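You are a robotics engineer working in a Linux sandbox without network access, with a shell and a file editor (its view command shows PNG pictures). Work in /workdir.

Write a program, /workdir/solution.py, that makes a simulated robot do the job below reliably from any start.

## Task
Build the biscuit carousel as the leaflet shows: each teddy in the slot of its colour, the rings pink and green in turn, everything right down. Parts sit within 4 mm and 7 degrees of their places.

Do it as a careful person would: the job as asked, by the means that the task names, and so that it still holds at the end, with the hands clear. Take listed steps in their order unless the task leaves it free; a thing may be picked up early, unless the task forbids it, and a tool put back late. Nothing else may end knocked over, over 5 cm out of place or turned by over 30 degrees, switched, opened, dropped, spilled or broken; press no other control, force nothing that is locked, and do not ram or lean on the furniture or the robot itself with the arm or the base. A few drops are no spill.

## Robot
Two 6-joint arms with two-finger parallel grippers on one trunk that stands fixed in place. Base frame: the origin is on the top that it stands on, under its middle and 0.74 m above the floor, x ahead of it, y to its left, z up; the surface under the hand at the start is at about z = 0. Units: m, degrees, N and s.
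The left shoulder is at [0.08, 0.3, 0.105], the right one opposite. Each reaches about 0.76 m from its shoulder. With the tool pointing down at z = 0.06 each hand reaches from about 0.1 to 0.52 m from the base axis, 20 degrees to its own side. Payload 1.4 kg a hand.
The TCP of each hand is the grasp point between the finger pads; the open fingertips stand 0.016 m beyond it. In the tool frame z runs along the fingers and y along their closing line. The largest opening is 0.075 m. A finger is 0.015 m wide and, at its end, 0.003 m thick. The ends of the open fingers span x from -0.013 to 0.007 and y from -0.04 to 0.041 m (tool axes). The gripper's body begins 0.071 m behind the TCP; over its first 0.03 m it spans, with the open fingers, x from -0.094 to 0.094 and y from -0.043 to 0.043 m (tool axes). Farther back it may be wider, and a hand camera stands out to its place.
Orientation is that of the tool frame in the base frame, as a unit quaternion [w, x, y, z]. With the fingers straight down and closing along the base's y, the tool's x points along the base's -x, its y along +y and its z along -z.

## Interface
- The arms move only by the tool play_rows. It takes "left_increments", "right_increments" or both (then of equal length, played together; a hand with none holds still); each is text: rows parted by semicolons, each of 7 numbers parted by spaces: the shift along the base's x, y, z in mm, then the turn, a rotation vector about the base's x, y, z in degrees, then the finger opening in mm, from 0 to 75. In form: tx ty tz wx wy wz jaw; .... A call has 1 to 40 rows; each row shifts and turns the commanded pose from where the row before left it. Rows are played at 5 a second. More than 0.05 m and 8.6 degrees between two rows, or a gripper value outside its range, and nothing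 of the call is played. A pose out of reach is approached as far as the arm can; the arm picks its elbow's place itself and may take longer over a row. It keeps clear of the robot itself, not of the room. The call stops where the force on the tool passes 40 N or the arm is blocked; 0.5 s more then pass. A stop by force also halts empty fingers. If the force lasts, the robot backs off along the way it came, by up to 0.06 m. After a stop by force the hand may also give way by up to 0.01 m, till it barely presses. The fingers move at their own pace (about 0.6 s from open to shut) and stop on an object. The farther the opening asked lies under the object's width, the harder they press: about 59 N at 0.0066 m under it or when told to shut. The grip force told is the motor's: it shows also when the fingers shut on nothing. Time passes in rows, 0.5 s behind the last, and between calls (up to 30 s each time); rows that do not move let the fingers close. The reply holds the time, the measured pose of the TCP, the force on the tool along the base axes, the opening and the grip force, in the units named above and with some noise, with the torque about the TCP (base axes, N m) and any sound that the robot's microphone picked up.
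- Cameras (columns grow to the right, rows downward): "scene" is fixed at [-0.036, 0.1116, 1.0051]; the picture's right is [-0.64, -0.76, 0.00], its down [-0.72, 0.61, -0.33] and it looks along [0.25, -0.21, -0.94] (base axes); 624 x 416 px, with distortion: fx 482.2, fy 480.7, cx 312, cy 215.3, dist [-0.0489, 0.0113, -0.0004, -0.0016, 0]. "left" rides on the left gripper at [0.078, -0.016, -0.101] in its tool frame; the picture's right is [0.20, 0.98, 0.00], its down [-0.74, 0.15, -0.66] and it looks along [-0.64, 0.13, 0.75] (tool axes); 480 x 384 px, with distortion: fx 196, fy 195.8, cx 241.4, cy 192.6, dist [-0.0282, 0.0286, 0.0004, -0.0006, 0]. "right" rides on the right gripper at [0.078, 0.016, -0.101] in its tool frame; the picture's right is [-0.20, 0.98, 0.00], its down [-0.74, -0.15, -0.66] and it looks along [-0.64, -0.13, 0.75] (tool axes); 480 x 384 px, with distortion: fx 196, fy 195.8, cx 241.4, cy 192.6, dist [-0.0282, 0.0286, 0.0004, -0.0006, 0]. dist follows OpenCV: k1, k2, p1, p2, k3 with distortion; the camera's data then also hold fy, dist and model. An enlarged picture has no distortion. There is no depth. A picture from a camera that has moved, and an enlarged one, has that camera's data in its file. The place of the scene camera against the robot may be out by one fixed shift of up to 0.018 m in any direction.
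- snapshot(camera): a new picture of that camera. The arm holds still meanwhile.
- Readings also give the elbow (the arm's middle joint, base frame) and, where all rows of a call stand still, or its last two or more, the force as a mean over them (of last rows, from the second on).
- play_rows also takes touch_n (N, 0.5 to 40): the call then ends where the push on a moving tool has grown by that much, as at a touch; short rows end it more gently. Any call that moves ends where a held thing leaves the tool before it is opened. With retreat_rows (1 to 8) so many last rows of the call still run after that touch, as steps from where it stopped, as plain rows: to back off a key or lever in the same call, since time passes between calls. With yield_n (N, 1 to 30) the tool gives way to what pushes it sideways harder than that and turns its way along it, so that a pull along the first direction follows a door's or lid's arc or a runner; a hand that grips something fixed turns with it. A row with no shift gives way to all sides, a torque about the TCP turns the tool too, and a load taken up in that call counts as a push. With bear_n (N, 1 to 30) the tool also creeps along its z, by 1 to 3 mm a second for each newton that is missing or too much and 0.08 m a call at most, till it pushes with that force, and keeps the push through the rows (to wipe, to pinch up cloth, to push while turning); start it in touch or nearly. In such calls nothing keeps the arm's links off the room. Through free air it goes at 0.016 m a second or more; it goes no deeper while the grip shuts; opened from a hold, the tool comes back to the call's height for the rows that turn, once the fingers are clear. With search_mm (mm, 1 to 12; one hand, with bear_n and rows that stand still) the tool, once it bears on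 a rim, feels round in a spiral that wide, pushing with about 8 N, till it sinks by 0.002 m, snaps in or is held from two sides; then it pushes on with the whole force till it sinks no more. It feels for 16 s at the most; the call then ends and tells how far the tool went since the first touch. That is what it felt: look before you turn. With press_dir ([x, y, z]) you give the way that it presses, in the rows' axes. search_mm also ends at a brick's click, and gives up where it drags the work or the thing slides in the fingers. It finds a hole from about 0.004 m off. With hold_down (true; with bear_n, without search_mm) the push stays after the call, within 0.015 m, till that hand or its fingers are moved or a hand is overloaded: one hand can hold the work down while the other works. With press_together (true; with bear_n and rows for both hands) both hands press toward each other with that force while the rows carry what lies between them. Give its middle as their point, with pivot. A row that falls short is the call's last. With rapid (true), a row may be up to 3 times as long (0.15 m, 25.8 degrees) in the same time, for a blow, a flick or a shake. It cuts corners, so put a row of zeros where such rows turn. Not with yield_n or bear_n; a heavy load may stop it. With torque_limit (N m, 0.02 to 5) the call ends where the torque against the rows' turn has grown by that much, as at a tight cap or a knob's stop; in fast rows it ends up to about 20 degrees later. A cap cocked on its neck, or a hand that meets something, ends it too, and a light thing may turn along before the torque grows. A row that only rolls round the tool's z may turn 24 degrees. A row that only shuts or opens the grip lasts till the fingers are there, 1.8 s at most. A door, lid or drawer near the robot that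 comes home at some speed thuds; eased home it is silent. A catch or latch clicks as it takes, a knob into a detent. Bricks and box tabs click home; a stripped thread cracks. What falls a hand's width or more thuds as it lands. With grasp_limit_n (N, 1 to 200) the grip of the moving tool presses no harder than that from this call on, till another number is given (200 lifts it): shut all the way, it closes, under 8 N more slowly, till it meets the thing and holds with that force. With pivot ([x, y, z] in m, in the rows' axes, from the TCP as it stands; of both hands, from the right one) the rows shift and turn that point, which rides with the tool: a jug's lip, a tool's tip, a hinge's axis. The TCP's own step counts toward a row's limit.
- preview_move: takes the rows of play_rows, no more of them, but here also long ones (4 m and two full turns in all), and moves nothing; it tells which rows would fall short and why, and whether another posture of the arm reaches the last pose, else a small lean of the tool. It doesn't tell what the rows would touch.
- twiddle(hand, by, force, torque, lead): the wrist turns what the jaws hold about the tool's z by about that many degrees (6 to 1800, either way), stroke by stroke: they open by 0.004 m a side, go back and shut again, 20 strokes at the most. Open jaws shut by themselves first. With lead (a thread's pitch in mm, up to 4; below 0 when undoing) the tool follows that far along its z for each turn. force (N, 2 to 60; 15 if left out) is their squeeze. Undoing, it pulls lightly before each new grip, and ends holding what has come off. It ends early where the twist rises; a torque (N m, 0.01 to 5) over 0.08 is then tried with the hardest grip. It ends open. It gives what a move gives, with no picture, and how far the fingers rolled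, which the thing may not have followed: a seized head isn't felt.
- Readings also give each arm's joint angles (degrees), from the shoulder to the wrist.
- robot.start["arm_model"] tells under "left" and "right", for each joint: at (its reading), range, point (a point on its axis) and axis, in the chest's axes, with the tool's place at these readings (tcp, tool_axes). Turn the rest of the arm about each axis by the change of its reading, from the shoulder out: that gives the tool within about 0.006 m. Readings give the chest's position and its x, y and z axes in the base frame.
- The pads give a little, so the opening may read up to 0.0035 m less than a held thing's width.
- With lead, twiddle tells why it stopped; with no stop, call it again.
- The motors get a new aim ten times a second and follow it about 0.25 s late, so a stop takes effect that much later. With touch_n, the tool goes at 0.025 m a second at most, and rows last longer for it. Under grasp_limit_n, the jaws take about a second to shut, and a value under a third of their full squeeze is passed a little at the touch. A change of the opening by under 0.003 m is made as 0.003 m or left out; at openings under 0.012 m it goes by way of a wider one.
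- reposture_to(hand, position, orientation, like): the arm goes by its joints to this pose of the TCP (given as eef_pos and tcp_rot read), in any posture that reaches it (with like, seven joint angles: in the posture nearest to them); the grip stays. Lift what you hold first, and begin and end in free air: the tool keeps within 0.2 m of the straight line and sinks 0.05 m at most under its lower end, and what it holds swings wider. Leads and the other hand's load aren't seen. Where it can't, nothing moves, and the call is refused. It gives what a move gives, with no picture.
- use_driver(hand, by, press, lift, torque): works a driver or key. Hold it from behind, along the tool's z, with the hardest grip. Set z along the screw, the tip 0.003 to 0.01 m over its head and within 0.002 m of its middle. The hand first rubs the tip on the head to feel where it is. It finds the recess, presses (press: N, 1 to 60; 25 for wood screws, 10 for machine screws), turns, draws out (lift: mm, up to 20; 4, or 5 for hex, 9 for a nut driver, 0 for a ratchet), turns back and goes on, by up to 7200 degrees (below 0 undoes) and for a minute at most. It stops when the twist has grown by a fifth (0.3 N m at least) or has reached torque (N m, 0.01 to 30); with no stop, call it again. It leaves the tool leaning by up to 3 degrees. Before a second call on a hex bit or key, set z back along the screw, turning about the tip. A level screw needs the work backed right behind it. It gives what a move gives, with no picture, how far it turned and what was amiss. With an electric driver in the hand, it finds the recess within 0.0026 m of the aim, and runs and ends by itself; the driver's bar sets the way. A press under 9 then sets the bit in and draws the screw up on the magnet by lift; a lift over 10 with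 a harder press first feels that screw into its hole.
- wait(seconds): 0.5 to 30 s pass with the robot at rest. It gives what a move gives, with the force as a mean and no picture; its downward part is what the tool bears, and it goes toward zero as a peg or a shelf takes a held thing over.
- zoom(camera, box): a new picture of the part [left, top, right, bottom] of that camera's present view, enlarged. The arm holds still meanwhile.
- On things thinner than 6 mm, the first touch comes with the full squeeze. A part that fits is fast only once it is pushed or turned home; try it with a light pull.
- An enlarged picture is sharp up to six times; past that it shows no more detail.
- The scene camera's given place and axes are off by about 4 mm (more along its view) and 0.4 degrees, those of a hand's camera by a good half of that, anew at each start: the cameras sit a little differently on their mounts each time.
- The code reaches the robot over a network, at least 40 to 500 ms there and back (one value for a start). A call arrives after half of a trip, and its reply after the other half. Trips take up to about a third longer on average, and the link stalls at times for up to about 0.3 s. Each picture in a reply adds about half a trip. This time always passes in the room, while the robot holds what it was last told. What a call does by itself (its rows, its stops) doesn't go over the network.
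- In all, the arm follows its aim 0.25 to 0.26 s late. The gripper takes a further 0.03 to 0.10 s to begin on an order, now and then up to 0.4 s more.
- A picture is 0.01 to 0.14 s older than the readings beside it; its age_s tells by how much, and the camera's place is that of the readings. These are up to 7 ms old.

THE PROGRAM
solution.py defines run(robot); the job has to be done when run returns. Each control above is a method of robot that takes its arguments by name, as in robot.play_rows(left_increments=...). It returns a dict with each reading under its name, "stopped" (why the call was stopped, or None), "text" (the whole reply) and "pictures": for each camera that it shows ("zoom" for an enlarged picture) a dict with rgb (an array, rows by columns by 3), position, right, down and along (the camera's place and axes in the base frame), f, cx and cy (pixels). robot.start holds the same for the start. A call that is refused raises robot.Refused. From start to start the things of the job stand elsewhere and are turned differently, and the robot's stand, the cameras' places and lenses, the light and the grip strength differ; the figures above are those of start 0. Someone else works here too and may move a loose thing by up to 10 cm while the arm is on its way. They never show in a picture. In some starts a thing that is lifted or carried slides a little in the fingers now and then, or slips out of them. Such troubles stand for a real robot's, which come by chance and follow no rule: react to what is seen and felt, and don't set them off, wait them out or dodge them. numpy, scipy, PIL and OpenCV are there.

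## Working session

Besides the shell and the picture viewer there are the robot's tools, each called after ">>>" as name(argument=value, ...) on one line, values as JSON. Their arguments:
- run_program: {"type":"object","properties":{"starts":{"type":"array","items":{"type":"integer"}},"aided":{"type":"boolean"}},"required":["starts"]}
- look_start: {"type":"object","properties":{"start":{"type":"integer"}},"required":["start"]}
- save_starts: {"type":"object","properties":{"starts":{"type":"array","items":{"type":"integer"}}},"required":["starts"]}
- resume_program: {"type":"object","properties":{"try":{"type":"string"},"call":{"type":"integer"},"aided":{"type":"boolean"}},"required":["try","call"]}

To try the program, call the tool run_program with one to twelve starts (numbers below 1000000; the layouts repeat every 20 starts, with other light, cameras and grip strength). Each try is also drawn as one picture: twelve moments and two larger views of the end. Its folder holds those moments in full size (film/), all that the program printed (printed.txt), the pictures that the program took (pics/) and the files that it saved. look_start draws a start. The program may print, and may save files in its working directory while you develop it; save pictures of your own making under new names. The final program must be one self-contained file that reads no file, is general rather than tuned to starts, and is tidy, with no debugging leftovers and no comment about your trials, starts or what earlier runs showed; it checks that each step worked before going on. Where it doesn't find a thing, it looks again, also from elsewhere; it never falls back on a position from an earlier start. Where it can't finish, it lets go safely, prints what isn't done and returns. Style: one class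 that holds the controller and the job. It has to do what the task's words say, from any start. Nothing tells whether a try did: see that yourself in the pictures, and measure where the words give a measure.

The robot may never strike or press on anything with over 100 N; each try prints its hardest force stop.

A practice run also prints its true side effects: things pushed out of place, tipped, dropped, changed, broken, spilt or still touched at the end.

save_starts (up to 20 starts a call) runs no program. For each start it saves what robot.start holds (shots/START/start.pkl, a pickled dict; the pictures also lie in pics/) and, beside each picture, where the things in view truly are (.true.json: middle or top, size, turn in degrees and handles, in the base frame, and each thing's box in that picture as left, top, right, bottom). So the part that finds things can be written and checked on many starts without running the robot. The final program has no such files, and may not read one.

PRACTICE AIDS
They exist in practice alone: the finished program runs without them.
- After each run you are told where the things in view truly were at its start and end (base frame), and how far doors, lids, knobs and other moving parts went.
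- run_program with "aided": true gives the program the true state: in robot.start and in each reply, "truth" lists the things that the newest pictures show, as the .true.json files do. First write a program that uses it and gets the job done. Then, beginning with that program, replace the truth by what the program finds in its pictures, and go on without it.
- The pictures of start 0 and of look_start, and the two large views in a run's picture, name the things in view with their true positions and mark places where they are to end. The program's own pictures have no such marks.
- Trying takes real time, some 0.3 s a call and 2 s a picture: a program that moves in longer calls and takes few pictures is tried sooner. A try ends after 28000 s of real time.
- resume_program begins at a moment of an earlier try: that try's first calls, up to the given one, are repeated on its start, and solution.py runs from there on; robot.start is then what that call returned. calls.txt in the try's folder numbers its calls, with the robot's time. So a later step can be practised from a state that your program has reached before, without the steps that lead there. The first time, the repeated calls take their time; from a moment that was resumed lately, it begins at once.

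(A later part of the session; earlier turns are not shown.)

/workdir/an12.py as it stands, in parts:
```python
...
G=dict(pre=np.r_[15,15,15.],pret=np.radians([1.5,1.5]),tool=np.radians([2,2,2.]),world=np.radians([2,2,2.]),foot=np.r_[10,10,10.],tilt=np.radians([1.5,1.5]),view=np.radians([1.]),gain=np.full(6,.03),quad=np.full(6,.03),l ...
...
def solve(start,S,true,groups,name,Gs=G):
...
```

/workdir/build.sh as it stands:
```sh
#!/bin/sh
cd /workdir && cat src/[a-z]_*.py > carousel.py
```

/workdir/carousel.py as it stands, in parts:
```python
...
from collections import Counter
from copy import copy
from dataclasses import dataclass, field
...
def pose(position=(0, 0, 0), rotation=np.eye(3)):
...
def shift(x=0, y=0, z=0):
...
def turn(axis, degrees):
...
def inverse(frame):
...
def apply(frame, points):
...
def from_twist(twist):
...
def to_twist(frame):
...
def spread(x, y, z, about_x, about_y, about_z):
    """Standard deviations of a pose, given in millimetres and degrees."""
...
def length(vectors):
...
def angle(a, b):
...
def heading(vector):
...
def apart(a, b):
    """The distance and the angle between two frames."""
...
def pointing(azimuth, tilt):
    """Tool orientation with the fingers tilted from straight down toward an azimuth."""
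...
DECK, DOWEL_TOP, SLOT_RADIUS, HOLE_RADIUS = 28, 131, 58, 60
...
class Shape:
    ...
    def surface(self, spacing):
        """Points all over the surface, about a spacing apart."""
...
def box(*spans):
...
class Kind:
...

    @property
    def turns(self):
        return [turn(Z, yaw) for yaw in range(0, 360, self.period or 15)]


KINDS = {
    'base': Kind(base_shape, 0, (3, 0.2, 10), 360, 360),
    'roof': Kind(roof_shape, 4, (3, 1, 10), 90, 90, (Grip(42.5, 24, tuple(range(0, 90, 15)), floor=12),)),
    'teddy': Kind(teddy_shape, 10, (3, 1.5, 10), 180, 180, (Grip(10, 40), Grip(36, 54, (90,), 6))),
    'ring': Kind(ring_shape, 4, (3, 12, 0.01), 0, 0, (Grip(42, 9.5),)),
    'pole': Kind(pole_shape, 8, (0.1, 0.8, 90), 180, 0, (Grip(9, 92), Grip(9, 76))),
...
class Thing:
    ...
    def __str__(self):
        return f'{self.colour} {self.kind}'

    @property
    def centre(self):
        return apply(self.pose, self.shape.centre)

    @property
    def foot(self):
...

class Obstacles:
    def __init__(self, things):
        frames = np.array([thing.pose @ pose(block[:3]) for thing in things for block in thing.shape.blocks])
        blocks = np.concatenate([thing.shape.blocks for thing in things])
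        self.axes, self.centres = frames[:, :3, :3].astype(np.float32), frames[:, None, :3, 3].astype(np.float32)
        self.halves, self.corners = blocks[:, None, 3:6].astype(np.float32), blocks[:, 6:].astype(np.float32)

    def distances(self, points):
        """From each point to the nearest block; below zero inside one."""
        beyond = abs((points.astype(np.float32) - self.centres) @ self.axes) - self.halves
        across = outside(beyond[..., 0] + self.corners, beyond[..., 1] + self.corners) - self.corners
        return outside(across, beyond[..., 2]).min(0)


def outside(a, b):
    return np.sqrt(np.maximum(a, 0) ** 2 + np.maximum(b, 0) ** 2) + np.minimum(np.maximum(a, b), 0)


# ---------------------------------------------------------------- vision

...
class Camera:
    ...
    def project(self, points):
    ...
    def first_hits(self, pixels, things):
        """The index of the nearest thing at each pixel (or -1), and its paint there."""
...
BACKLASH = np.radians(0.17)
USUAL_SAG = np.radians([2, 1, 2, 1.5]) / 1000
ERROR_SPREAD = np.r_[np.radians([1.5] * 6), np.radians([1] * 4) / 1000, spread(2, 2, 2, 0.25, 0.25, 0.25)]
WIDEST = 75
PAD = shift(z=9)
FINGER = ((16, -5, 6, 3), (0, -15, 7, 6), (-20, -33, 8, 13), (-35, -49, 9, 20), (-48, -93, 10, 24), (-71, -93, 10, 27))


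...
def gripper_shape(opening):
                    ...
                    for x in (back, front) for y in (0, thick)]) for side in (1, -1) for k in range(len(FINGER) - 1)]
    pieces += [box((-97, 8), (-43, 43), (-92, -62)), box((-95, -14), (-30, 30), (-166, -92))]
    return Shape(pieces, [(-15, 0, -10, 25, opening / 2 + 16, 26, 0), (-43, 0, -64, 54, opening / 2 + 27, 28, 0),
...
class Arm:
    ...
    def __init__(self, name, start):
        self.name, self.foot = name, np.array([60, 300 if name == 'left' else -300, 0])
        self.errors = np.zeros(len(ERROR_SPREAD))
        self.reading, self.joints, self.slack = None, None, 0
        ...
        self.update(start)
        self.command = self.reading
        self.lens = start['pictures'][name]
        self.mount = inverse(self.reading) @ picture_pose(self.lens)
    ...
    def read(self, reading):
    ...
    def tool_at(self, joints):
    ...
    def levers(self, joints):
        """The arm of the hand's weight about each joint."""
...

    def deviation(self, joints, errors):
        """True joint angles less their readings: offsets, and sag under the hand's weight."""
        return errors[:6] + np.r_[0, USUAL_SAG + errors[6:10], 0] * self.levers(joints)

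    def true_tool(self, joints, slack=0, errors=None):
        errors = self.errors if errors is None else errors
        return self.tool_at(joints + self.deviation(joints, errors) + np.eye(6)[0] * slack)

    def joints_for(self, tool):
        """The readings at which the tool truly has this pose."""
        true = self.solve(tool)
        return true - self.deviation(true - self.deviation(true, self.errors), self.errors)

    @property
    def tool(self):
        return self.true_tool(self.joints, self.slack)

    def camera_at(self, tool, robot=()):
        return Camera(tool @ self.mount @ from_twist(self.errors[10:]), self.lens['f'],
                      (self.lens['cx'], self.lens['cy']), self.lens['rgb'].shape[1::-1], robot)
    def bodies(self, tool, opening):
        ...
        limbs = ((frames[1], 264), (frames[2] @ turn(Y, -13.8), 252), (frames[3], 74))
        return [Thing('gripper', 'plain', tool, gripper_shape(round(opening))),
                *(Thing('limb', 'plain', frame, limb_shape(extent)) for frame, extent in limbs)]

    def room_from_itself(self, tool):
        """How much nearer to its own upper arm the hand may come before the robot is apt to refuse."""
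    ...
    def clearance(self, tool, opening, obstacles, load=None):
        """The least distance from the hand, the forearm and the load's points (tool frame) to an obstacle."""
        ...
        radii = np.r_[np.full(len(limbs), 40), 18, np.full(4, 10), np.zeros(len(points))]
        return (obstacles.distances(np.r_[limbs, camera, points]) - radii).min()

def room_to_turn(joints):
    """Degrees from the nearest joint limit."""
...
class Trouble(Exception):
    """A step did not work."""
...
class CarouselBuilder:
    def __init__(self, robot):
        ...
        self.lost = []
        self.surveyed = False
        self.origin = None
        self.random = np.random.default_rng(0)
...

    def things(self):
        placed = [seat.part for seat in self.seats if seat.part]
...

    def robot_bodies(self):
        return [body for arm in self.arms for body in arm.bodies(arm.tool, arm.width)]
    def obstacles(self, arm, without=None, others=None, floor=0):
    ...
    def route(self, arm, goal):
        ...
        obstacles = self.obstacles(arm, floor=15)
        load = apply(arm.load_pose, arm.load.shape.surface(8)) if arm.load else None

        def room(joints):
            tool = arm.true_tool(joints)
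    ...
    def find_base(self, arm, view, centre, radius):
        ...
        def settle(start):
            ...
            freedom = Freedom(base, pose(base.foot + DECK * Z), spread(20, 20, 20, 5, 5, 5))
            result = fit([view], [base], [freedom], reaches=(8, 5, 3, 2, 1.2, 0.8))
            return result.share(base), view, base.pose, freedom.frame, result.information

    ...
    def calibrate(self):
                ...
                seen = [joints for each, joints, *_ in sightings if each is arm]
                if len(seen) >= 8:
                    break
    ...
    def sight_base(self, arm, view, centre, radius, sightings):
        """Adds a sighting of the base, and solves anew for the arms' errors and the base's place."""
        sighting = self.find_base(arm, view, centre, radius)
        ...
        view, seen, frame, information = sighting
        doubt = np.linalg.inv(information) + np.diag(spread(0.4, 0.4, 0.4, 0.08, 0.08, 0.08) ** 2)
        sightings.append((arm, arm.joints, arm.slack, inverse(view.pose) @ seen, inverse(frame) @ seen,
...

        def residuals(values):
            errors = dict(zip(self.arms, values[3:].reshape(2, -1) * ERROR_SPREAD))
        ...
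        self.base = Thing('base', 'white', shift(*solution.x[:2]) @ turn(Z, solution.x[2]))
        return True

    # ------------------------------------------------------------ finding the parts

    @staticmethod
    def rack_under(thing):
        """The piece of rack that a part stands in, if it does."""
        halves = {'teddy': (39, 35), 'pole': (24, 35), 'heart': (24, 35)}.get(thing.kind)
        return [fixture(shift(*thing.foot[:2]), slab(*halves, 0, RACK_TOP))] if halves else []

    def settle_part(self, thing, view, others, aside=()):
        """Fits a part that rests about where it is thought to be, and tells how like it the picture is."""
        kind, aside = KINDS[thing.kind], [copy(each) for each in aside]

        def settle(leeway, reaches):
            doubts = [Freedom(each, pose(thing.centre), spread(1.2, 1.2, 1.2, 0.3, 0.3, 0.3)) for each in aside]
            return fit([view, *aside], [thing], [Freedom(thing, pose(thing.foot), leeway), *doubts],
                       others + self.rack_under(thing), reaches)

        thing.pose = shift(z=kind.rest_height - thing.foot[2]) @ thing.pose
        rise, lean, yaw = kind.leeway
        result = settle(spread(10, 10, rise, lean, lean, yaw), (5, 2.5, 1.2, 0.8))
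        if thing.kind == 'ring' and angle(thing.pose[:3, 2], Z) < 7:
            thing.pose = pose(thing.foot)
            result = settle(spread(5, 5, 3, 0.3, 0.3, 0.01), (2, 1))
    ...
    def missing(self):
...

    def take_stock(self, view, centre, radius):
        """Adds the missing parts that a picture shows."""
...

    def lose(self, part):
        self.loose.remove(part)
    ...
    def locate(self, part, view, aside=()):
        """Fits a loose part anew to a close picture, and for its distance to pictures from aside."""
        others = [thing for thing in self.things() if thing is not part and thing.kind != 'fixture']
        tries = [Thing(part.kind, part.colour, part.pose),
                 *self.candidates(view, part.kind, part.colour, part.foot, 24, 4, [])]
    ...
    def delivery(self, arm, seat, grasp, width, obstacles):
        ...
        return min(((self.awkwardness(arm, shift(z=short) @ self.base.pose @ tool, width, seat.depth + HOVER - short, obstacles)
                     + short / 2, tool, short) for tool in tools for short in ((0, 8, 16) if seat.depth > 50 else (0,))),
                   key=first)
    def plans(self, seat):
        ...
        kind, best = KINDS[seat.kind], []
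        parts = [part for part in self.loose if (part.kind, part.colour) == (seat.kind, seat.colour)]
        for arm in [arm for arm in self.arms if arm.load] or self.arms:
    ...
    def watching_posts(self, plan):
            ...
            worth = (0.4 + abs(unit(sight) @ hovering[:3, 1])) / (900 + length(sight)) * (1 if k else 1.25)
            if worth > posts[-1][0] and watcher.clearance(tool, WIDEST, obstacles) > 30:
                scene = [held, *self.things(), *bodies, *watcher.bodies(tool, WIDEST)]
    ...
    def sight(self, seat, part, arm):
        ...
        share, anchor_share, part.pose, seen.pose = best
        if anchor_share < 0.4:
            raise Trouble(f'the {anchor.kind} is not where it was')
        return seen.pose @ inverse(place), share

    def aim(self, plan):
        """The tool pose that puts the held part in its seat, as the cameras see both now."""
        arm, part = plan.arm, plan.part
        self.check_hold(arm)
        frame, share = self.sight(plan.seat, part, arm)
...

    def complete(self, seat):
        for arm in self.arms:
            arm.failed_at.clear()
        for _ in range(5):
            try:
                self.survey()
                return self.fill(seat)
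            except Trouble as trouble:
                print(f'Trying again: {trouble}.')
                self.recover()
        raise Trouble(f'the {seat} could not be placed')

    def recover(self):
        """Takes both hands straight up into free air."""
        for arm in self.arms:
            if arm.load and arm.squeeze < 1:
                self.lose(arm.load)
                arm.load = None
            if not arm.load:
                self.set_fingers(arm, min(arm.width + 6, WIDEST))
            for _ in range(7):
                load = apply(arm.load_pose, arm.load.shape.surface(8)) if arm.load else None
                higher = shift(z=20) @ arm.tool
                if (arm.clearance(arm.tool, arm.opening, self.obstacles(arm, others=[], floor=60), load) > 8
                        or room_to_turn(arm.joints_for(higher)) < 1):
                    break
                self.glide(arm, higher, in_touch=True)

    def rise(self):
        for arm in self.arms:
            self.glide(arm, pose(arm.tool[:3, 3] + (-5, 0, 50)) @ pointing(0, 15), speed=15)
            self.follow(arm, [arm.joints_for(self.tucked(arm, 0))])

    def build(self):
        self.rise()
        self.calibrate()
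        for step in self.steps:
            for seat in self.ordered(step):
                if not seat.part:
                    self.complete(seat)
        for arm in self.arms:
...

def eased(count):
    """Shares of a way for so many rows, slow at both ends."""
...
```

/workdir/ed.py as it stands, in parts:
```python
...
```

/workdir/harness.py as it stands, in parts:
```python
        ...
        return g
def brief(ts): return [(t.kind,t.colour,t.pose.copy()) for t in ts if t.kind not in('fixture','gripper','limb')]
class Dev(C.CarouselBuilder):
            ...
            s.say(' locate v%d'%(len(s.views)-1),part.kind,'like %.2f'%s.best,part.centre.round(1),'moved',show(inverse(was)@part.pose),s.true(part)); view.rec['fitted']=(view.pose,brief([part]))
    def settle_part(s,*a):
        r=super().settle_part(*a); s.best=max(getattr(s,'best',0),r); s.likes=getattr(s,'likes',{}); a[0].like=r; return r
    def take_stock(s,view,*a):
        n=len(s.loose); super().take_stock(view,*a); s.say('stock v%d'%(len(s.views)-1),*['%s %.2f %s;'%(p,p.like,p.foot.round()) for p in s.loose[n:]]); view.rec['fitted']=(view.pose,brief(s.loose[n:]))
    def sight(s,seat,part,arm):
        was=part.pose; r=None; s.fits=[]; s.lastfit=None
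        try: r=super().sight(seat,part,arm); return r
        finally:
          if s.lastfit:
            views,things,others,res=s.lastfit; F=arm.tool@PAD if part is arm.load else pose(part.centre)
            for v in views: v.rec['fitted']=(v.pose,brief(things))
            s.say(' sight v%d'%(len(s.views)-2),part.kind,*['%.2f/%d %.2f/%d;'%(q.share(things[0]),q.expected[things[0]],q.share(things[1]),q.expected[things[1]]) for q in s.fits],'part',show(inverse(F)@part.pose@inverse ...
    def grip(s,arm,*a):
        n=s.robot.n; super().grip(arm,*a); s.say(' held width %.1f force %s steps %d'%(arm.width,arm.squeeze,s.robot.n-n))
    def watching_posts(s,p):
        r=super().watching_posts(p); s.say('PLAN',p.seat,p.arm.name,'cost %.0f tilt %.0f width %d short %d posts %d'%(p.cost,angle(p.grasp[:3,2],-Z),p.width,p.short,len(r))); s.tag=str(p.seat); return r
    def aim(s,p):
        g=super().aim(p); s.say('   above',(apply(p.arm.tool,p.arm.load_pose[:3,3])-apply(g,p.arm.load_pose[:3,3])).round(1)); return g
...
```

```bash
cd /workdir; export OMP_NUM_THREADS=1 OPENBLAS_NUM_THREADS=1
python3 - <<'E'
from ed import *
sub(D,"""USUAL_SAG = np.radians([2, 1, 2, 1.5]) / 1000
ERROR_SPREAD = np.r_[np.radians([1.5] * 6), np.radians([1] * 4) / 1000, spread(2, 2, 2, 0.25, 0.25, 0.25)]
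""","""# An arm's errors: its joints' offsets, the sag of four of them, its camera's mounting and its foot's.
USUAL_ERRORS = np.r_[np.zeros(6), np.radians([2, 2.5, 0, 5]) / 1000, np.zeros(6), spread(0, 0, 0, 0, -1, 0)]
ERROR_SPREAD = np.r_[np.radians([0.7, 0.7, 1, 2.5, 2, 3]), np.radians([1, 1.5, 1.5, 2.5]) / 1000,
                     spread(2, 2, 2, 0.25, 0.25, 0.25), spread(12, 8, 5, 0.25, 0.3, 0.01)]
""")
sub(D,"self.errors = np.zeros(len(ERROR_SPREAD))","self.errors = USUAL_ERRORS")
sub(D,"        self.command = self.reading\n","        self.command, self.home = self.reading, self.joints\n")
between(D,"    def deviation(self","    @property\n    def tool(self)",'''    def deviation(self, joints, errors):
        """True joint angles less their readings: offsets, and sag under the hand's weight."""
        return errors[:6] + np.r_[0, errors[6:10], 0] * self.levers(joints)

    def footing(self, errors):
        return pose(self.foot) @ from_twist(errors[16:]) @ pose(-self.foot)

    def true_tool(self, joints, slack=0, errors=None):
        errors = self.errors if errors is None else errors
        return self.footing(errors) @ self.tool_at(joints + self.deviation(joints, errors) + np.eye(6)[0] * slack)

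    def joints_for(self, tool):
        """The readings at which the tool truly has this pose."""
        true = self.solve(inverse(self.footing(self.errors)) @ tool)
        return true - self.deviation(true - self.deviation(true, self.errors), self.errors)

''')
sub(D,"from_twist(self.errors[10:])","from_twist(self.errors[10:16])")
between(J,"        def residuals(values):","        return True\n\n    # ------------------------------------------------------------ finding",'''        self.solve_errors(sightings, seen)
''')
sub(J,"        return True\n\n    # ------------------------------------------------------------ finding",'''        return True

    def solve_errors(self, sightings, guess):
        """Solves for the arms' errors and the base's place; at rest, each hand is about where it is read."""
        def unpacked(values):
            return (shift(*values[:2]) @ turn(Z, values[2]),
                    dict(zip(self.arms, USUAL_ERRORS + values[3:].reshape(2, -1) * ERROR_SPREAD)))

        def residuals(values):
            base, errors = unpacked(values)
            misfits = [values[3:], *((arm.true_tool(arm.home, 0, errors[arm]) - arm.tool_at(arm.home))[:3, 3] / 2.5
                                     for arm in self.arms)]
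            for arm, joints, slack, in_camera, in_frame, weight in sightings:
                camera = arm.true_tool(joints, slack, errors[arm]) @ arm.mount @ from_twist(errors[arm][10:16])
                misfits.append(weight @ to_twist(in_frame @ inverse(camera @ in_camera) @ base @ inverse(in_frame)))
            return np.concatenate(misfits)

        start = np.r_[guess[:2, 3], heading(guess[:3, 0]), *((arm.errors - USUAL_ERRORS) / ERROR_SPREAD for arm in self.arms)]
        base, errors = unpacked(least_squares(residuals, start, method='lm', max_nfev=200).x)
        self.base = Thing('base', 'white', base)
        for arm in self.arms:
            arm.errors = errors[arm]

    # ------------------------------------------------------------ finding''')
sub(J,'''"""Adds a sighting of the base, and solves anew for the arms' errors and the base's place."""''','''"""Adds a sighting of the base to the calibration, if a picture shows it."""''')
sub(J,".T))\n\n        self.solve_errors",".T))\n        self.solve_errors")
E
./build.sh; cat > an14.py <<'E'
import pickle,sys,numpy as np,dv
from carousel import *
def go(run,N,floor=(0.4,0.08)):
    start,true,S=pickle.load(open(f'runs/{run}/big.pkl','rb')); out=[]
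    for seed in range(3):
        d=CarouselBuilder(type('R',(),dict(start=start))); rng=np.random.default_rng(seed); G=[]
        for a in d.arms:
            M=[s for s in S if s[0]==a.name]; P=np.array([s[1] for s in M]); nov=rng.random(len(M))
            for k in range(N):
                i=np.argmax(nov); nov=np.minimum(nov if k else np.inf,length((P-P[i])*WT)); s=M[i]
                G.append((a,s[1],s[2],s[3],s[4],np.linalg.cholesky(np.linalg.inv(np.linalg.inv(s[5])+np.diag(spread(*[floor[0]]*3,*[floor[1]]*3)**2))).T))
        d.solve_errors(G,true); d.solve_errors(G,d.base.pose); r=[]
        for a in d.arms:
            e=np.array([dv.show(inverse(d.base.pose@shift(z=DECK))@a.camera_at(a.true_tool(s[1],s[2])).pose@s[3]@shift(z=DECK)) for s in S if s[0]==a.name]); r+=[np.sqrt((e[:,:3]**2).sum(1).mean()),np.sqrt((e[:,3:]**2).sum(1).mean())]
        out.append(np.r_[dv.show(inverse(true)@d.base.pose)[[0,1,5]],r])
    print(run,N,floor,np.array(out).round(1).tolist())
for WT in (np.ones(6),np.array([2,2,2,1,1,.5])):
  for run in sys.argv[1:]:
    for N in (8,12):
        for fl in ((0.4,0.08),(0.8,0.15)): go(run,N,fl)
E
python3 an14.py 027_start1 > v/o1.txt & python3 an14.py 027_start0 > v/o0.txt; wait; cat v/o1.txt v/o0.txt | sed 's/, / /g'
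```

```text
027_start1 8 (0.4 0.08) [[-0.4 -1.3 0.1 1.2 0.2 2.3 0.5] [-0.2 -0.8 0.2 1.1 0.2 2.2 0.4] [-0.3 -0.9 0.2 1.5 0.2 2.3 0.5]]
027_start1 8 (0.8 0.15) [[-0.2 -1.2 0.1 1.1 0.2 2.3 0.4] [0.0 -0.8 0.2 1.2 0.2 2.0 0.4] [-0.4 -1.2 0.2 1.5 0.2 2.2 0.4]]
027_start1 12 (0.4 0.08) [[-0.4 -1.0 0.2 1.2 0.2 2.2 0.4] [-0.3 -1.1 0.2 1.2 0.2 2.2 0.4] [-0.4 -1.2 0.2 1.4 0.2 2.2 0.4]]
027_start1 12 (0.8 0.15) [[-0.3 -1.0 0.2 1.2 0.2 2.2 0.4] [-0.2 -1.0 0.2 1.2 0.2 2.1 0.4] [-0.2 -1.2 0.2 1.4 0.2 2.2 0.4]]
027_start1 8 (0.4 0.08) [[-0.3 -0.8 0.2 1.4 0.2 2.2 0.4] [-0.0 -1.2 0.2 1.3 0.2 1.9 0.3] [0.1 -1.0 0.1 1.3 0.2 2.4 0.5]]
027_start1 8 (0.8 0.15) [[-0.1 -1.2 0.2 1.4 0.2 2.2 0.4] [0.2 -1.1 0.2 1.3 0.2 1.9 0.3] [0.0 -1.3 0.1 1.3 0.2 2.3 0.4]]
027_start1 12 (0.4 0.08) [[-0.2 -0.7 0.2 1.3 0.2 1.9 0.4] [-0.2 -0.9 0.2 1.2 0.2 1.8 0.3] [0.2 -0.5 0.2 1.2 0.2 2.0 0.4]]
027_start1 12 (0.8 0.15) [[-0.1 -1.0 0.2 1.3 0.2 1.9 0.4] [-0.0 -0.8 0.2 1.2 0.2 1.8 0.3] [0.1 -0.8 0.2 1.2 0.2 1.9 0.4]]
027_start0 8 (0.4 0.08) [[0.8 -0.1 0.3 1.2 0.2 1.3 0.3] [0.8 -0.6 0.4 1.3 0.2 1.2 0.3] [0.9 -0.1 0.3 1.2 0.2 1.4 0.3]]
027_start0 8 (0.8 0.15) [[1.0 -0.3 0.2 1.2 0.2 1.3 0.2] [1.0 -0.6 0.3 1.3 0.2 1.3 0.3] [0.9 -0.4 0.2 1.2 0.2 1.4 0.3]]
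027_start0 12 (0.4 0.08) [[0.6 -0.1 0.2 1.2 0.2 1.4 0.3] [0.6 -0.1 0.3 1.2 0.2 1.2 0.2] [0.7 -0.2 0.2 1.2 0.2 1.2 0.2]]
027_start0 12 (0.8 0.15) [[0.8 -0.4 0.2 1.2 0.2 1.4 0.3] [0.8 -0.5 0.2 1.2 0.2 1.2 0.3] [0.8 -0.5 0.2 1.2 0.2 1.3 0.2]]
027_start0 8 (0.4 0.08) [[0.4 0.1 0.3 1.3 0.2 1.5 0.3] [1.2 -0.3 0.4 1.3 0.2 1.3 0.3] [0.2 -0.4 0.2 1.5 0.2 1.5 0.3]]
027_start0 8 (0.8 0.15) [[0.8 -0.2 0.3 1.3 0.2 1.5 0.3] [1.2 -0.5 0.3 1.2 0.2 1.3 0.2] [0.7 -0.6 0.2 1.5 0.2 1.5 0.3]]
027_start0 12 (0.4 0.08) [[0.9 0.3 0.4 1.2 0.2 1.4 0.2] [0.8 0.0 0.3 1.2 0.2 1.4 0.2] [0.3 -0.3 0.3 1.5 0.2 1.3 0.2]]
027_start0 12 (0.8 0.15) [[1.0 -0.1 0.3 1.2 0.2 1.3 0.2] [0.9 -0.3 0.2 1.2 0.2 1.3 0.2] [0.6 -0.5 0.3 1.5 0.2 1.3 0.2]]
```

```bash
cd /workdir; export OMP_NUM_THREADS=1 OPENBLAS_NUM_THREADS=1; python3 - <<'E'
from ed import *
# calibration
sub(J,"spread(0.4, 0.4, 0.4, 0.08, 0.08, 0.08)","spread(0.7, 0.7, 0.7, 0.13, 0.13, 0.13)")
# padding of the other arm, thin tips
between(B,"class Obstacles:","def outside(",'''class Obstacles:
    """The blocks of things; an arm's are padded, as the robot keeps its arms well apart."""

    def __init__(self, things):
        frames = np.array([thing.pose @ pose(block[:3]) for thing in things for block in thing.shape.blocks])
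        blocks = np.concatenate([thing.shape.blocks for thing in things])
        self.axes, self.centres = frames[:, :3, :3].astype(np.float32), frames[:, None, :3, 3].astype(np.float32)
        self.halves, self.corners = blocks[:, None, 3:6].astype(np.float32), blocks[:, 6:].astype(np.float32)
        self.padding = np.array([[25 * (thing.kind == 'arm')] for thing in things for _ in thing.shape.blocks], np.float32)
        self.spikes = (frames[:, :3, 3] + frames[:, :3, 2] * blocks[:, 5:6])[blocks[:, 4] < 9]

    def distances(self, points):
        """From each point to the nearest block; below zero inside one."""
        beyond = abs((points.astype(np.float32) - self.centres) @ self.axes) - self.halves
        across = outside(beyond[..., 0] + self.corners, beyond[..., 1] + self.corners) - self.corners
        return (outside(across, beyond[..., 2]) - self.padding).min(0)


''')
sub(D,"[Thing('gripper', 'plain'","[Thing('arm', 'plain'")
sub(D,"Thing('limb', 'plain'","Thing('arm', 'plain'")
sub(D,"box((-97, 8), (-43, 43), (-92, -62)), box","box(*PALM.T), box")
sub(D,"PAD = shift(z=9)\n","PAD = shift(z=9)\nPALM = np.array([(-97, -43, -92), (8, 43, -62)])\n")
sub(D,"        return (obstacles.distances(np.r_[limbs, camera, points]) - radii).min()","""        spikes = abs(apply(inverse(tool), obstacles.spikes) - PALM.mean(0)) - np.ptp(PALM, axis=0) / 2
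        return np.r_[obstacles.distances(np.r_[limbs, camera, points]) - radii,
                     outside(outside(spikes[:, 0], spikes[:, 1]), spikes[:, 2]) - 2].min()""")
sub(J,"watcher.clearance(tool, WIDEST, obstacles) > 30","watcher.clearance(tool, WIDEST, obstacles) > 20")
sub(J,"for short in ((0, 8, 16) if seat.depth > 50 else (0,))","for short in ((0, 8, 16, 24) if seat.depth > 50 else (0,))")
# things
between(J,"    def things(self):","    def robot_bodies(",'''    def painted(self, without=None):
        """The base and the known parts."""
        return [thing for thing in (self.base, *(seat.part for seat in self.seats), *self.loose)
                if thing and thing is not without]

    def things(self):
        return self.painted() + self.racks

    def move_base(self, frame):
        """Takes the base, with all that is on it, to stand where it was seen."""
        change = shift(*frame[:2, 3]) @ turn(Z, heading(frame[:3, 0])) @ inverse(self.base.pose)
        for thing in [self.base, *(seat.part for seat in self.seats if seat.part)]:
            thing.pose = change @ thing.pose

''')
sub(J,"""            result = fit([view], [base], [freedom], reaches=(8, 5, 3, 2, 1.2, 0.8))
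""","""            mounted = [Thing(seat.kind, seat.colour, start @ seat.pose) for seat in self.seats if seat.part]
            result = fit([view], [base], [freedom], mounted, (8, 5, 3, 2, 1.2, 0.8))
""")
sub(J,"if len(seen) >= 8:","if len(seen) >= 9:")
between(J,"    def take_stock(self","    def lose(self",'''    def take_stock(self, arm, view, centre, radius):
        """Adds the missing parts that a picture shows and a closer picture bears out."""
        for (kind, colour), count in self.missing():
            found = [(self.settle_part(thing, view, self.painted()), thing)
                     for thing in self.candidates(view, kind, colour, centre, radius, 4 * count + 3, self.painted())]
            for likeness, thing in sorted(found, key=first, reverse=True)[:2 * count + 1]:
                known, middle = self.painted(), thing.centre[None]
                if (count and likeness > KINDS[kind].likeness - 0.1 and Obstacles(known).distances(middle)[0] > 18
                        and view.first_hits(view.project(middle), known)[0][0] < 0
                        and self.settle_part(thing, self.look(arm, thing.centre, thing.shape.radius + 15), known)
                        > KINDS[kind].likeness):
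                    self.loose.append(thing)
                    self.racks += self.rack_under(thing)
                    count -= 1

    def survey(self, seat):
        """Looks over the table from ever new viewpoints: at first for all parts, later until a seat's part is known."""
        tiles = [np.array([x, self.base.foot[1] + y, 0]) for x, y in (
            (400, 240), (330, -240), (240, 260), (150, 90), (330, 450), (170, -130), (330, -450), (130, 400))]
        eager = len(self.lost) + (0 if self.surveyed else len(tiles) + 3)
        tiles, self.lost = [*self.lost * 2, *tiles * 3], []
        for k, centre in enumerate(tiles):
            if not self.missing() or k >= eager and any(map(seat.takes, self.loose)):
                break
            with suppress(Trouble):
                self.take_stock(*self.go_and_look(centre + 30 * Z, 170), centre, 200)
        self.surveyed = True

    def find_base_again(self):
        for _ in range(6):
            sighting = self.find_base(*self.go_and_look(self.base.centre, 190), self.base.foot, 130)
            if sighting:
                self.base_in_doubt = False
                return self.move_base(sighting[1])
        raise Trouble('the base is not to be found')

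''')
sub(A,"from copy import copy","from contextlib import suppress\nfrom copy import copy")
sub(J,"""        return f'{self.colour} {self.kind}'


def leaflet_steps""","""        return f'{self.colour} {self.kind}'

    def takes(self, part):
        return (part.kind, part.colour) == (self.kind, self.colour)


def leaflet_steps""")
sub(J,"parts = [part for part in self.loose if (part.kind, part.colour) == (seat.kind, seat.colour)]","parts = list(filter(seat.takes, self.loose))")
sub(J,"        others = [thing for thing in self.things() if thing is not part and thing.kind != 'fixture']\n","        others = self.painted(without=part)\n")
sub(J,"        self.surveyed = False\n","        self.surveyed = self.base_in_doubt = False\n")
sub(J,"""        if anchor_share < 0.4:
            raise Trouble(f'the {anchor.kind} is not where it was')
        return seen.pose @ inverse(place), share
""","""        if anchor_share < 0.4:
            self.base_in_doubt = True
            raise Trouble(f'the {anchor.kind} is not where it was')
        frame = seen.pose @ inverse(place)
        if length(frame[:2, 3] - self.base.foot[:2]) > 5 or angle(frame[:3, 0], self.base.pose[:3, 0]) > 3:
            self.move_base(frame)
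        return frame, share
""")
between(J,"    def complete(self, seat):","def eased(",'''    def complete(self, seat):
        for arm in self.arms:
            arm.failed_at.clear()
        for _ in range(6):
            try:
                if self.base_in_doubt:
                    self.find_base_again()
                if not seat.part:
                    self.survey(seat)
                    self.fill(seat)
                return
            except Trouble as trouble:
                print(f'Trying again: {trouble}.')
                self.recover()
        raise Trouble(f'the {seat} could not be placed')

    def recover(self):
        """Takes both hands straight up into free air, and the empty ones out of the way."""
        for arm in self.arms:
            if arm.load and arm.squeeze < 1:
                self.lose(arm.load)
                arm.load = None
            with suppress(Trouble):
                if not arm.load:
                    self.set_fingers(arm, min(arm.width + 6, WIDEST))
                self.lift_clear(arm)
        for arm in self.arms:
            with suppress(Trouble):
                if not arm.load:
                    self.park(arm)

    def lift_clear(self, arm):
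        for _ in range(7):
            higher = shift(z=20) @ arm.tool
            if (arm.clearance(arm.tool, arm.opening, self.obstacles(arm, others=[], floor=60), arm.load_points()) > 8
                    or room_to_turn(arm.joints_for(higher)) < 1):
                break
            self.glide(arm, higher, in_touch=True)

    def rise(self):
        for arm in self.arms:
            self.glide(arm, pose(arm.tool[:3, 3] + (-5, 0, 50)) @ pointing(0, 15), speed=15)
            self.follow(arm, [arm.joints_for(self.tucked(arm, 0))])

    def build(self):
        self.rise()
        self.calibrate()
        for step in self.steps:
            for seat in self.ordered(step):
                self.complete(seat)
        for arm in self.arms:
            self.park(arm)


''')
sub(J,"        load = apply(arm.load_pose, arm.load.shape.surface(8)) if arm.load else None\n\n        def room","        load = arm.load_points()\n\n        def room")
sub(D,"    def room_from_itself(","""    def load_points(self):
        return apply(self.load_pose, self.load.shape.surface(8)) if self.load else None

    def room_from_itself(""")
sub('harness.py',"not in('fixture','gripper','limb')","not in('fixture','arm')")
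between('harness.py',"    def settle_part(s","    def sight(s",'''    def settle_part(s,*a):
        r=super().settle_part(*a); s.best=max(getattr(s,'best',0),r); a[0].likes=getattr(a[0],'likes',[])+[round(r,2)]
        if len(a[0].likes)==2: s.checked=getattr(s,'checked',[])+[a[0]]; a[1].rec['fitted']=(a[1].pose,brief([a[0]]))
        return r
    def err(s,p):
        import lay
        T=[np.array(t['centre'])*1000 for v in s.views[-1:]+s.views[:40] for t in v['truth'] or [] if p.kind in t['name']]
        return min([length(t-p.centre) for t in T]+[999])
    def take_stock(s,arm,view,*a):
        n=len(s.loose); k=len(s.views)-1; s.checked=[]; super().take_stock(arm,view,*a); view.rec['fitted']=(view.pose,brief(s.loose[n:]))
        s.say('stock v%d'%k,*['%s%s %s %s e%.0f;'%('' if p in s.loose else 'NO ',p.kind,' '.join(map(str,p.likes)),p.foot[:2].round(),s.err(p)) for p in s.checked])
    def calibrate(s):
        super().calibrate(); s.say('CAL',show(s.base.pose),s.true(s.base),*['\\n   %s %s'%(np.degrees(a.errors[:6]).round(1),a.errors[16:19].round()) for a in s.arms])
    def move_base(s,f):
        s.say('MOVEBASE',show(inverse(s.base.pose)@f),s.true(s.base)); super().move_base(f)
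''')
E
./build.sh; cat sim.py
```

```text
"""kinematic dry run of planning and routes, no vision"""
import sys,pickle,time,traceback
from dv import *
from carousel import *
import lay
class Dry(CarouselBuilder):
    rows=0
    def play(s,arm,path,in_touch=False):
        s.rows+=len(path)+3
        for q in path: assert room_to_turn(q)>-1,('limit',np.degrees(q))
        arm.read(arm.tool_at(path[-1]))
    def set_fingers(s,arm,*o): arm.opening=arm.width=o[-1]; arm.squeeze=10; s.rows+=6
    def look(s,*a): s.rows+=3
    def locate(s,*a): pass
    def sight(s,seat,part,arm): s.rows+=6; return s.base.pose,1
    def pick(s,p): s.p=p; s.w=p.width; super().pick(p)
    def take_post(s,w,p): s.post=super().take_post(w,p); return s.post
    def park(s,arm): s.parks+=1; return super().park(arm)
def make(n,cls=Dry):
    start=pickle.load(open(f'shots/{n}/start.pkl','rb')); d=cls(type('R',(),dict(start=start))); t=lay.truth(n); rng=np.random.default_rng(n)
    c,yaw,_=t['carousel base'][0]; d.base=Thing('base','white',shift(*c[:2])@turn(Z,yaw+90)); P=[]
    srt=lambda k:sorted(t[k],key=lambda a:a[0][1])
    for (c,yaw,_),col in zip(srt('carousel teddy'),rng.permutation(SLOT_COLOURS)): P.append(Thing('teddy',str(col),shift(*c[:2],10)@turn(Z,yaw)))
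    for c,yaw,_ in srt('striped sugar pole'): P.append(Thing('pole','red',shift(*c[:2],8)))
    c=srt('striped sugar pole')[0][0]; P.append(Thing('heart','pink',shift(c[0],c[1]-52,10)@turn(Z,90)))
    c,yaw,_=srt('meringue')[-1]; F=shift(*c[:2],4)@turn(Z,yaw+90)
    P+=[Thing('meringue','pale',F@shift(y=-50*k)) for k in range(4)]+[Thing('roof','pink',F@shift(125,-75))]
    R=[c for c,_,_ in t['ring biscuit']]
    while len(R)<5:
        c=np.array([rng.uniform(130,300),d.base.foot[1]+rng.uniform(150,400),8])
        if min(length(c-r) for r in R)>70 and length(c[:2]-(60,300))>130: R.append(c)
    for c,col in zip(R,rng.permutation(['pink']*3+['green']*2)): P.append(Thing('ring',str(col),shift(*c[:2],c[2]-8)))
    d.loose=P; d.racks=[r for p in P for r in d.rack_under(p)]; d.parks=0; d.rise(); d.surveyed=True
    return d
def azt(T): z=T[:3,2]; return '%d/%d'%(heading(-T[:3,0]+z*(1,1,0)),angle(z,-Z))
if __name__=='__main__':
  for n in eval(sys.argv[1]):
    d=make(n); out=[]; t0=time.time()
    for step in d.steps:
        for seat in d.ordered(step):
            try:
                d.fill(seat); p=d.p; out.append('%s%s:%.0f(%d%s)%s'%(seat.kind[0],p.arm.name[0].upper(),p.cost,angle(p.grasp[:3,2],-Z),'+%d'%p.short if p.short else '','!' if d.post is None else ''))
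            except (Trouble,AssertionError) as e:
                out.append('[%s %s]'%(seat,e))
                for a in d.arms: a.load=None; a.read(a.tool_at(a.joints_for(d.tucked(a,0))))
                if not seat.part:
                    part=[p for p in d.loose if (p.kind,p.colour)==(seat.kind,seat.colour)][0]; d.loose.remove(part); seat.part=part; part.pose=d.base.pose@seat.pose
    print(n,*out,'| sim %.0fs cpu %.0fs parks %d'%(d.rows/5,time.time()-t0,d.parks),flush=True)
```

```bash
cd /workdir; export OMP_NUM_THREADS=1 OPENBLAS_NUM_THREADS=1; (timeout 560 python3 sim.py "[0,2,7,8,12]" > v/s0.txt 2>&1 &  timeout 560 python3 sim.py "[1,3,10,17,19]" > v/s1.txt 2>&1; wait); cat v/s0.txt v/s1.txt
```

```text
0 rR:15(45+8) rR:9(34) rL:11(34) rL:12(34) rR:11(45) tR:14(34) tR:47(58) tL:13(58) tL:12(45) pR:8(45) pL:7(34) pL:8(34) pL:7(34) rR:7(24) mR:15(24) mR:15(24) mR:14(24) mR:16(24) hL:11(45) | sim 782s cpu 57s parks 3
2 rR:13(45+8) rR:10(34) rR:8(24) rR:9(24) rR:11(34)! tR:15(24) tR:16(34) tR:12(24) tR:13(24) pR:7(34) pR:8(34) pR:8(34) pR:9(45) rR:7(24) mR:13(24) mR:14(24) mR:14(24) mR:13(24) hR:13(34) | sim 793s cpu 42s parks 10
7 rR:14(45+8) rR:9(34) rL:10(34) rR:10(24) rL:11(34) tR:14(24) tR:14(34) tL:15(58)! tL:12(45) pL:7(34) pR:7(34) pL:7(34) pR:8(34) rR:7(24) mR:14(24) mR:15(24) mR:15(24) mR:14(11) hL:11(45) | sim 816s cpu 50s parks 7
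8 rL:14(45+8) rL:10(34) rL:9(24) rL:10(24) rL:15(11) tL:14(11) tL:13(24) tL:13(11) tL:12(24) pL:7(34) pL:6(34) pL:6(34) pL:6(34) rR:8(34) mL:14(34) mL:15(34) mR:15(24) mL:15(45) hL:11(45) | sim 764s cpu 51s parks 3
12 rR:13(45+8) rL:10(34) rR:10(34) rL:11(34) rL:11(34) tL:14(45) tR:13(34) tR:15(45) tL:12(45) pL:7(34) pR:8(45) pL:7(34) pR:9(45) rR:7(24) mR:15(24) mR:16(11) mR:22(11) mR:24(11) hL:11(45) | sim 831s cpu 51s parks 7
1 rR:13(45+8) rR:11(34) rR:10(34) rL:11(34) rL:11(34) tR:15(24) tR:13(45) tR:43(58) tL:13(45) pL:8(45) pR:9(45) pL:7(34) pL:8(45) rR:7(24) mR:15(24) mR:15(24) mR:15(24) mR:14(11) hL:12(45) | sim 806s cpu 55s parks 7
3 rR:13(45+8) rR:9(34) rR:10(34) rL:12(24) rL:11(24) tL:14(45) tR:12(34) tL:13(45) tL:12(45) pL:8(34) pL:7(34) pR:8(45) pL:7(34) rR:7(24) mR:15(24) mR:15(24) mR:14(24) mR:16(24) hL:10(45) | sim 799s cpu 50s parks 4
10 rR:13(45+8) rL:10(34) rL:10(24) rL:11(34) rL:10(34) tL:18(34) tL:15(34) tL:13(34) tL:12(45) pL:8(34) pL:7(34) pL:8(45) pL:7(34) rR:7(24) mR:16(24) mR:16(24) mR:14(24) mR:16(24) hL:12(45) | sim 775s cpu 52s parks 3
17 rR:14(45+8) rR:9(34) rR:9(24) rR:9(34)! rR:10(24) tR:14(24) tR:16(34) tR:13(34) tR:13(24) pR:8(34) pR:8(34) pR:8(45) pR:8(45) rR:7(24) mR:14(24) mR:14(24) mR:13(24) mR:13(24) hR:13(45) | sim 739s cpu 44s parks 5
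19 rR:14(45+8) rR:9(34) rR:8(24) rR:10(34)! rR:10(24) tR:15(24) tR:12(24) tR:12(45) tR:15(34) pR:8(34) pR:8(34) pR:8(45) pR:9(45) rR:7(24) mR:14(24) mR:13(24) mR:13(24) mR:13(24) hR:13(45) | sim 738s cpu 41s parks 4
```

```bash
cd /workdir; cat > solution.py <<'E'
import sys; sys.path.insert(0,'/workdir')
from harness import *
def run(robot): main(robot,lambda d:d.build())
E
cp solution.py full_dev.py
```

```text
(no output)
```

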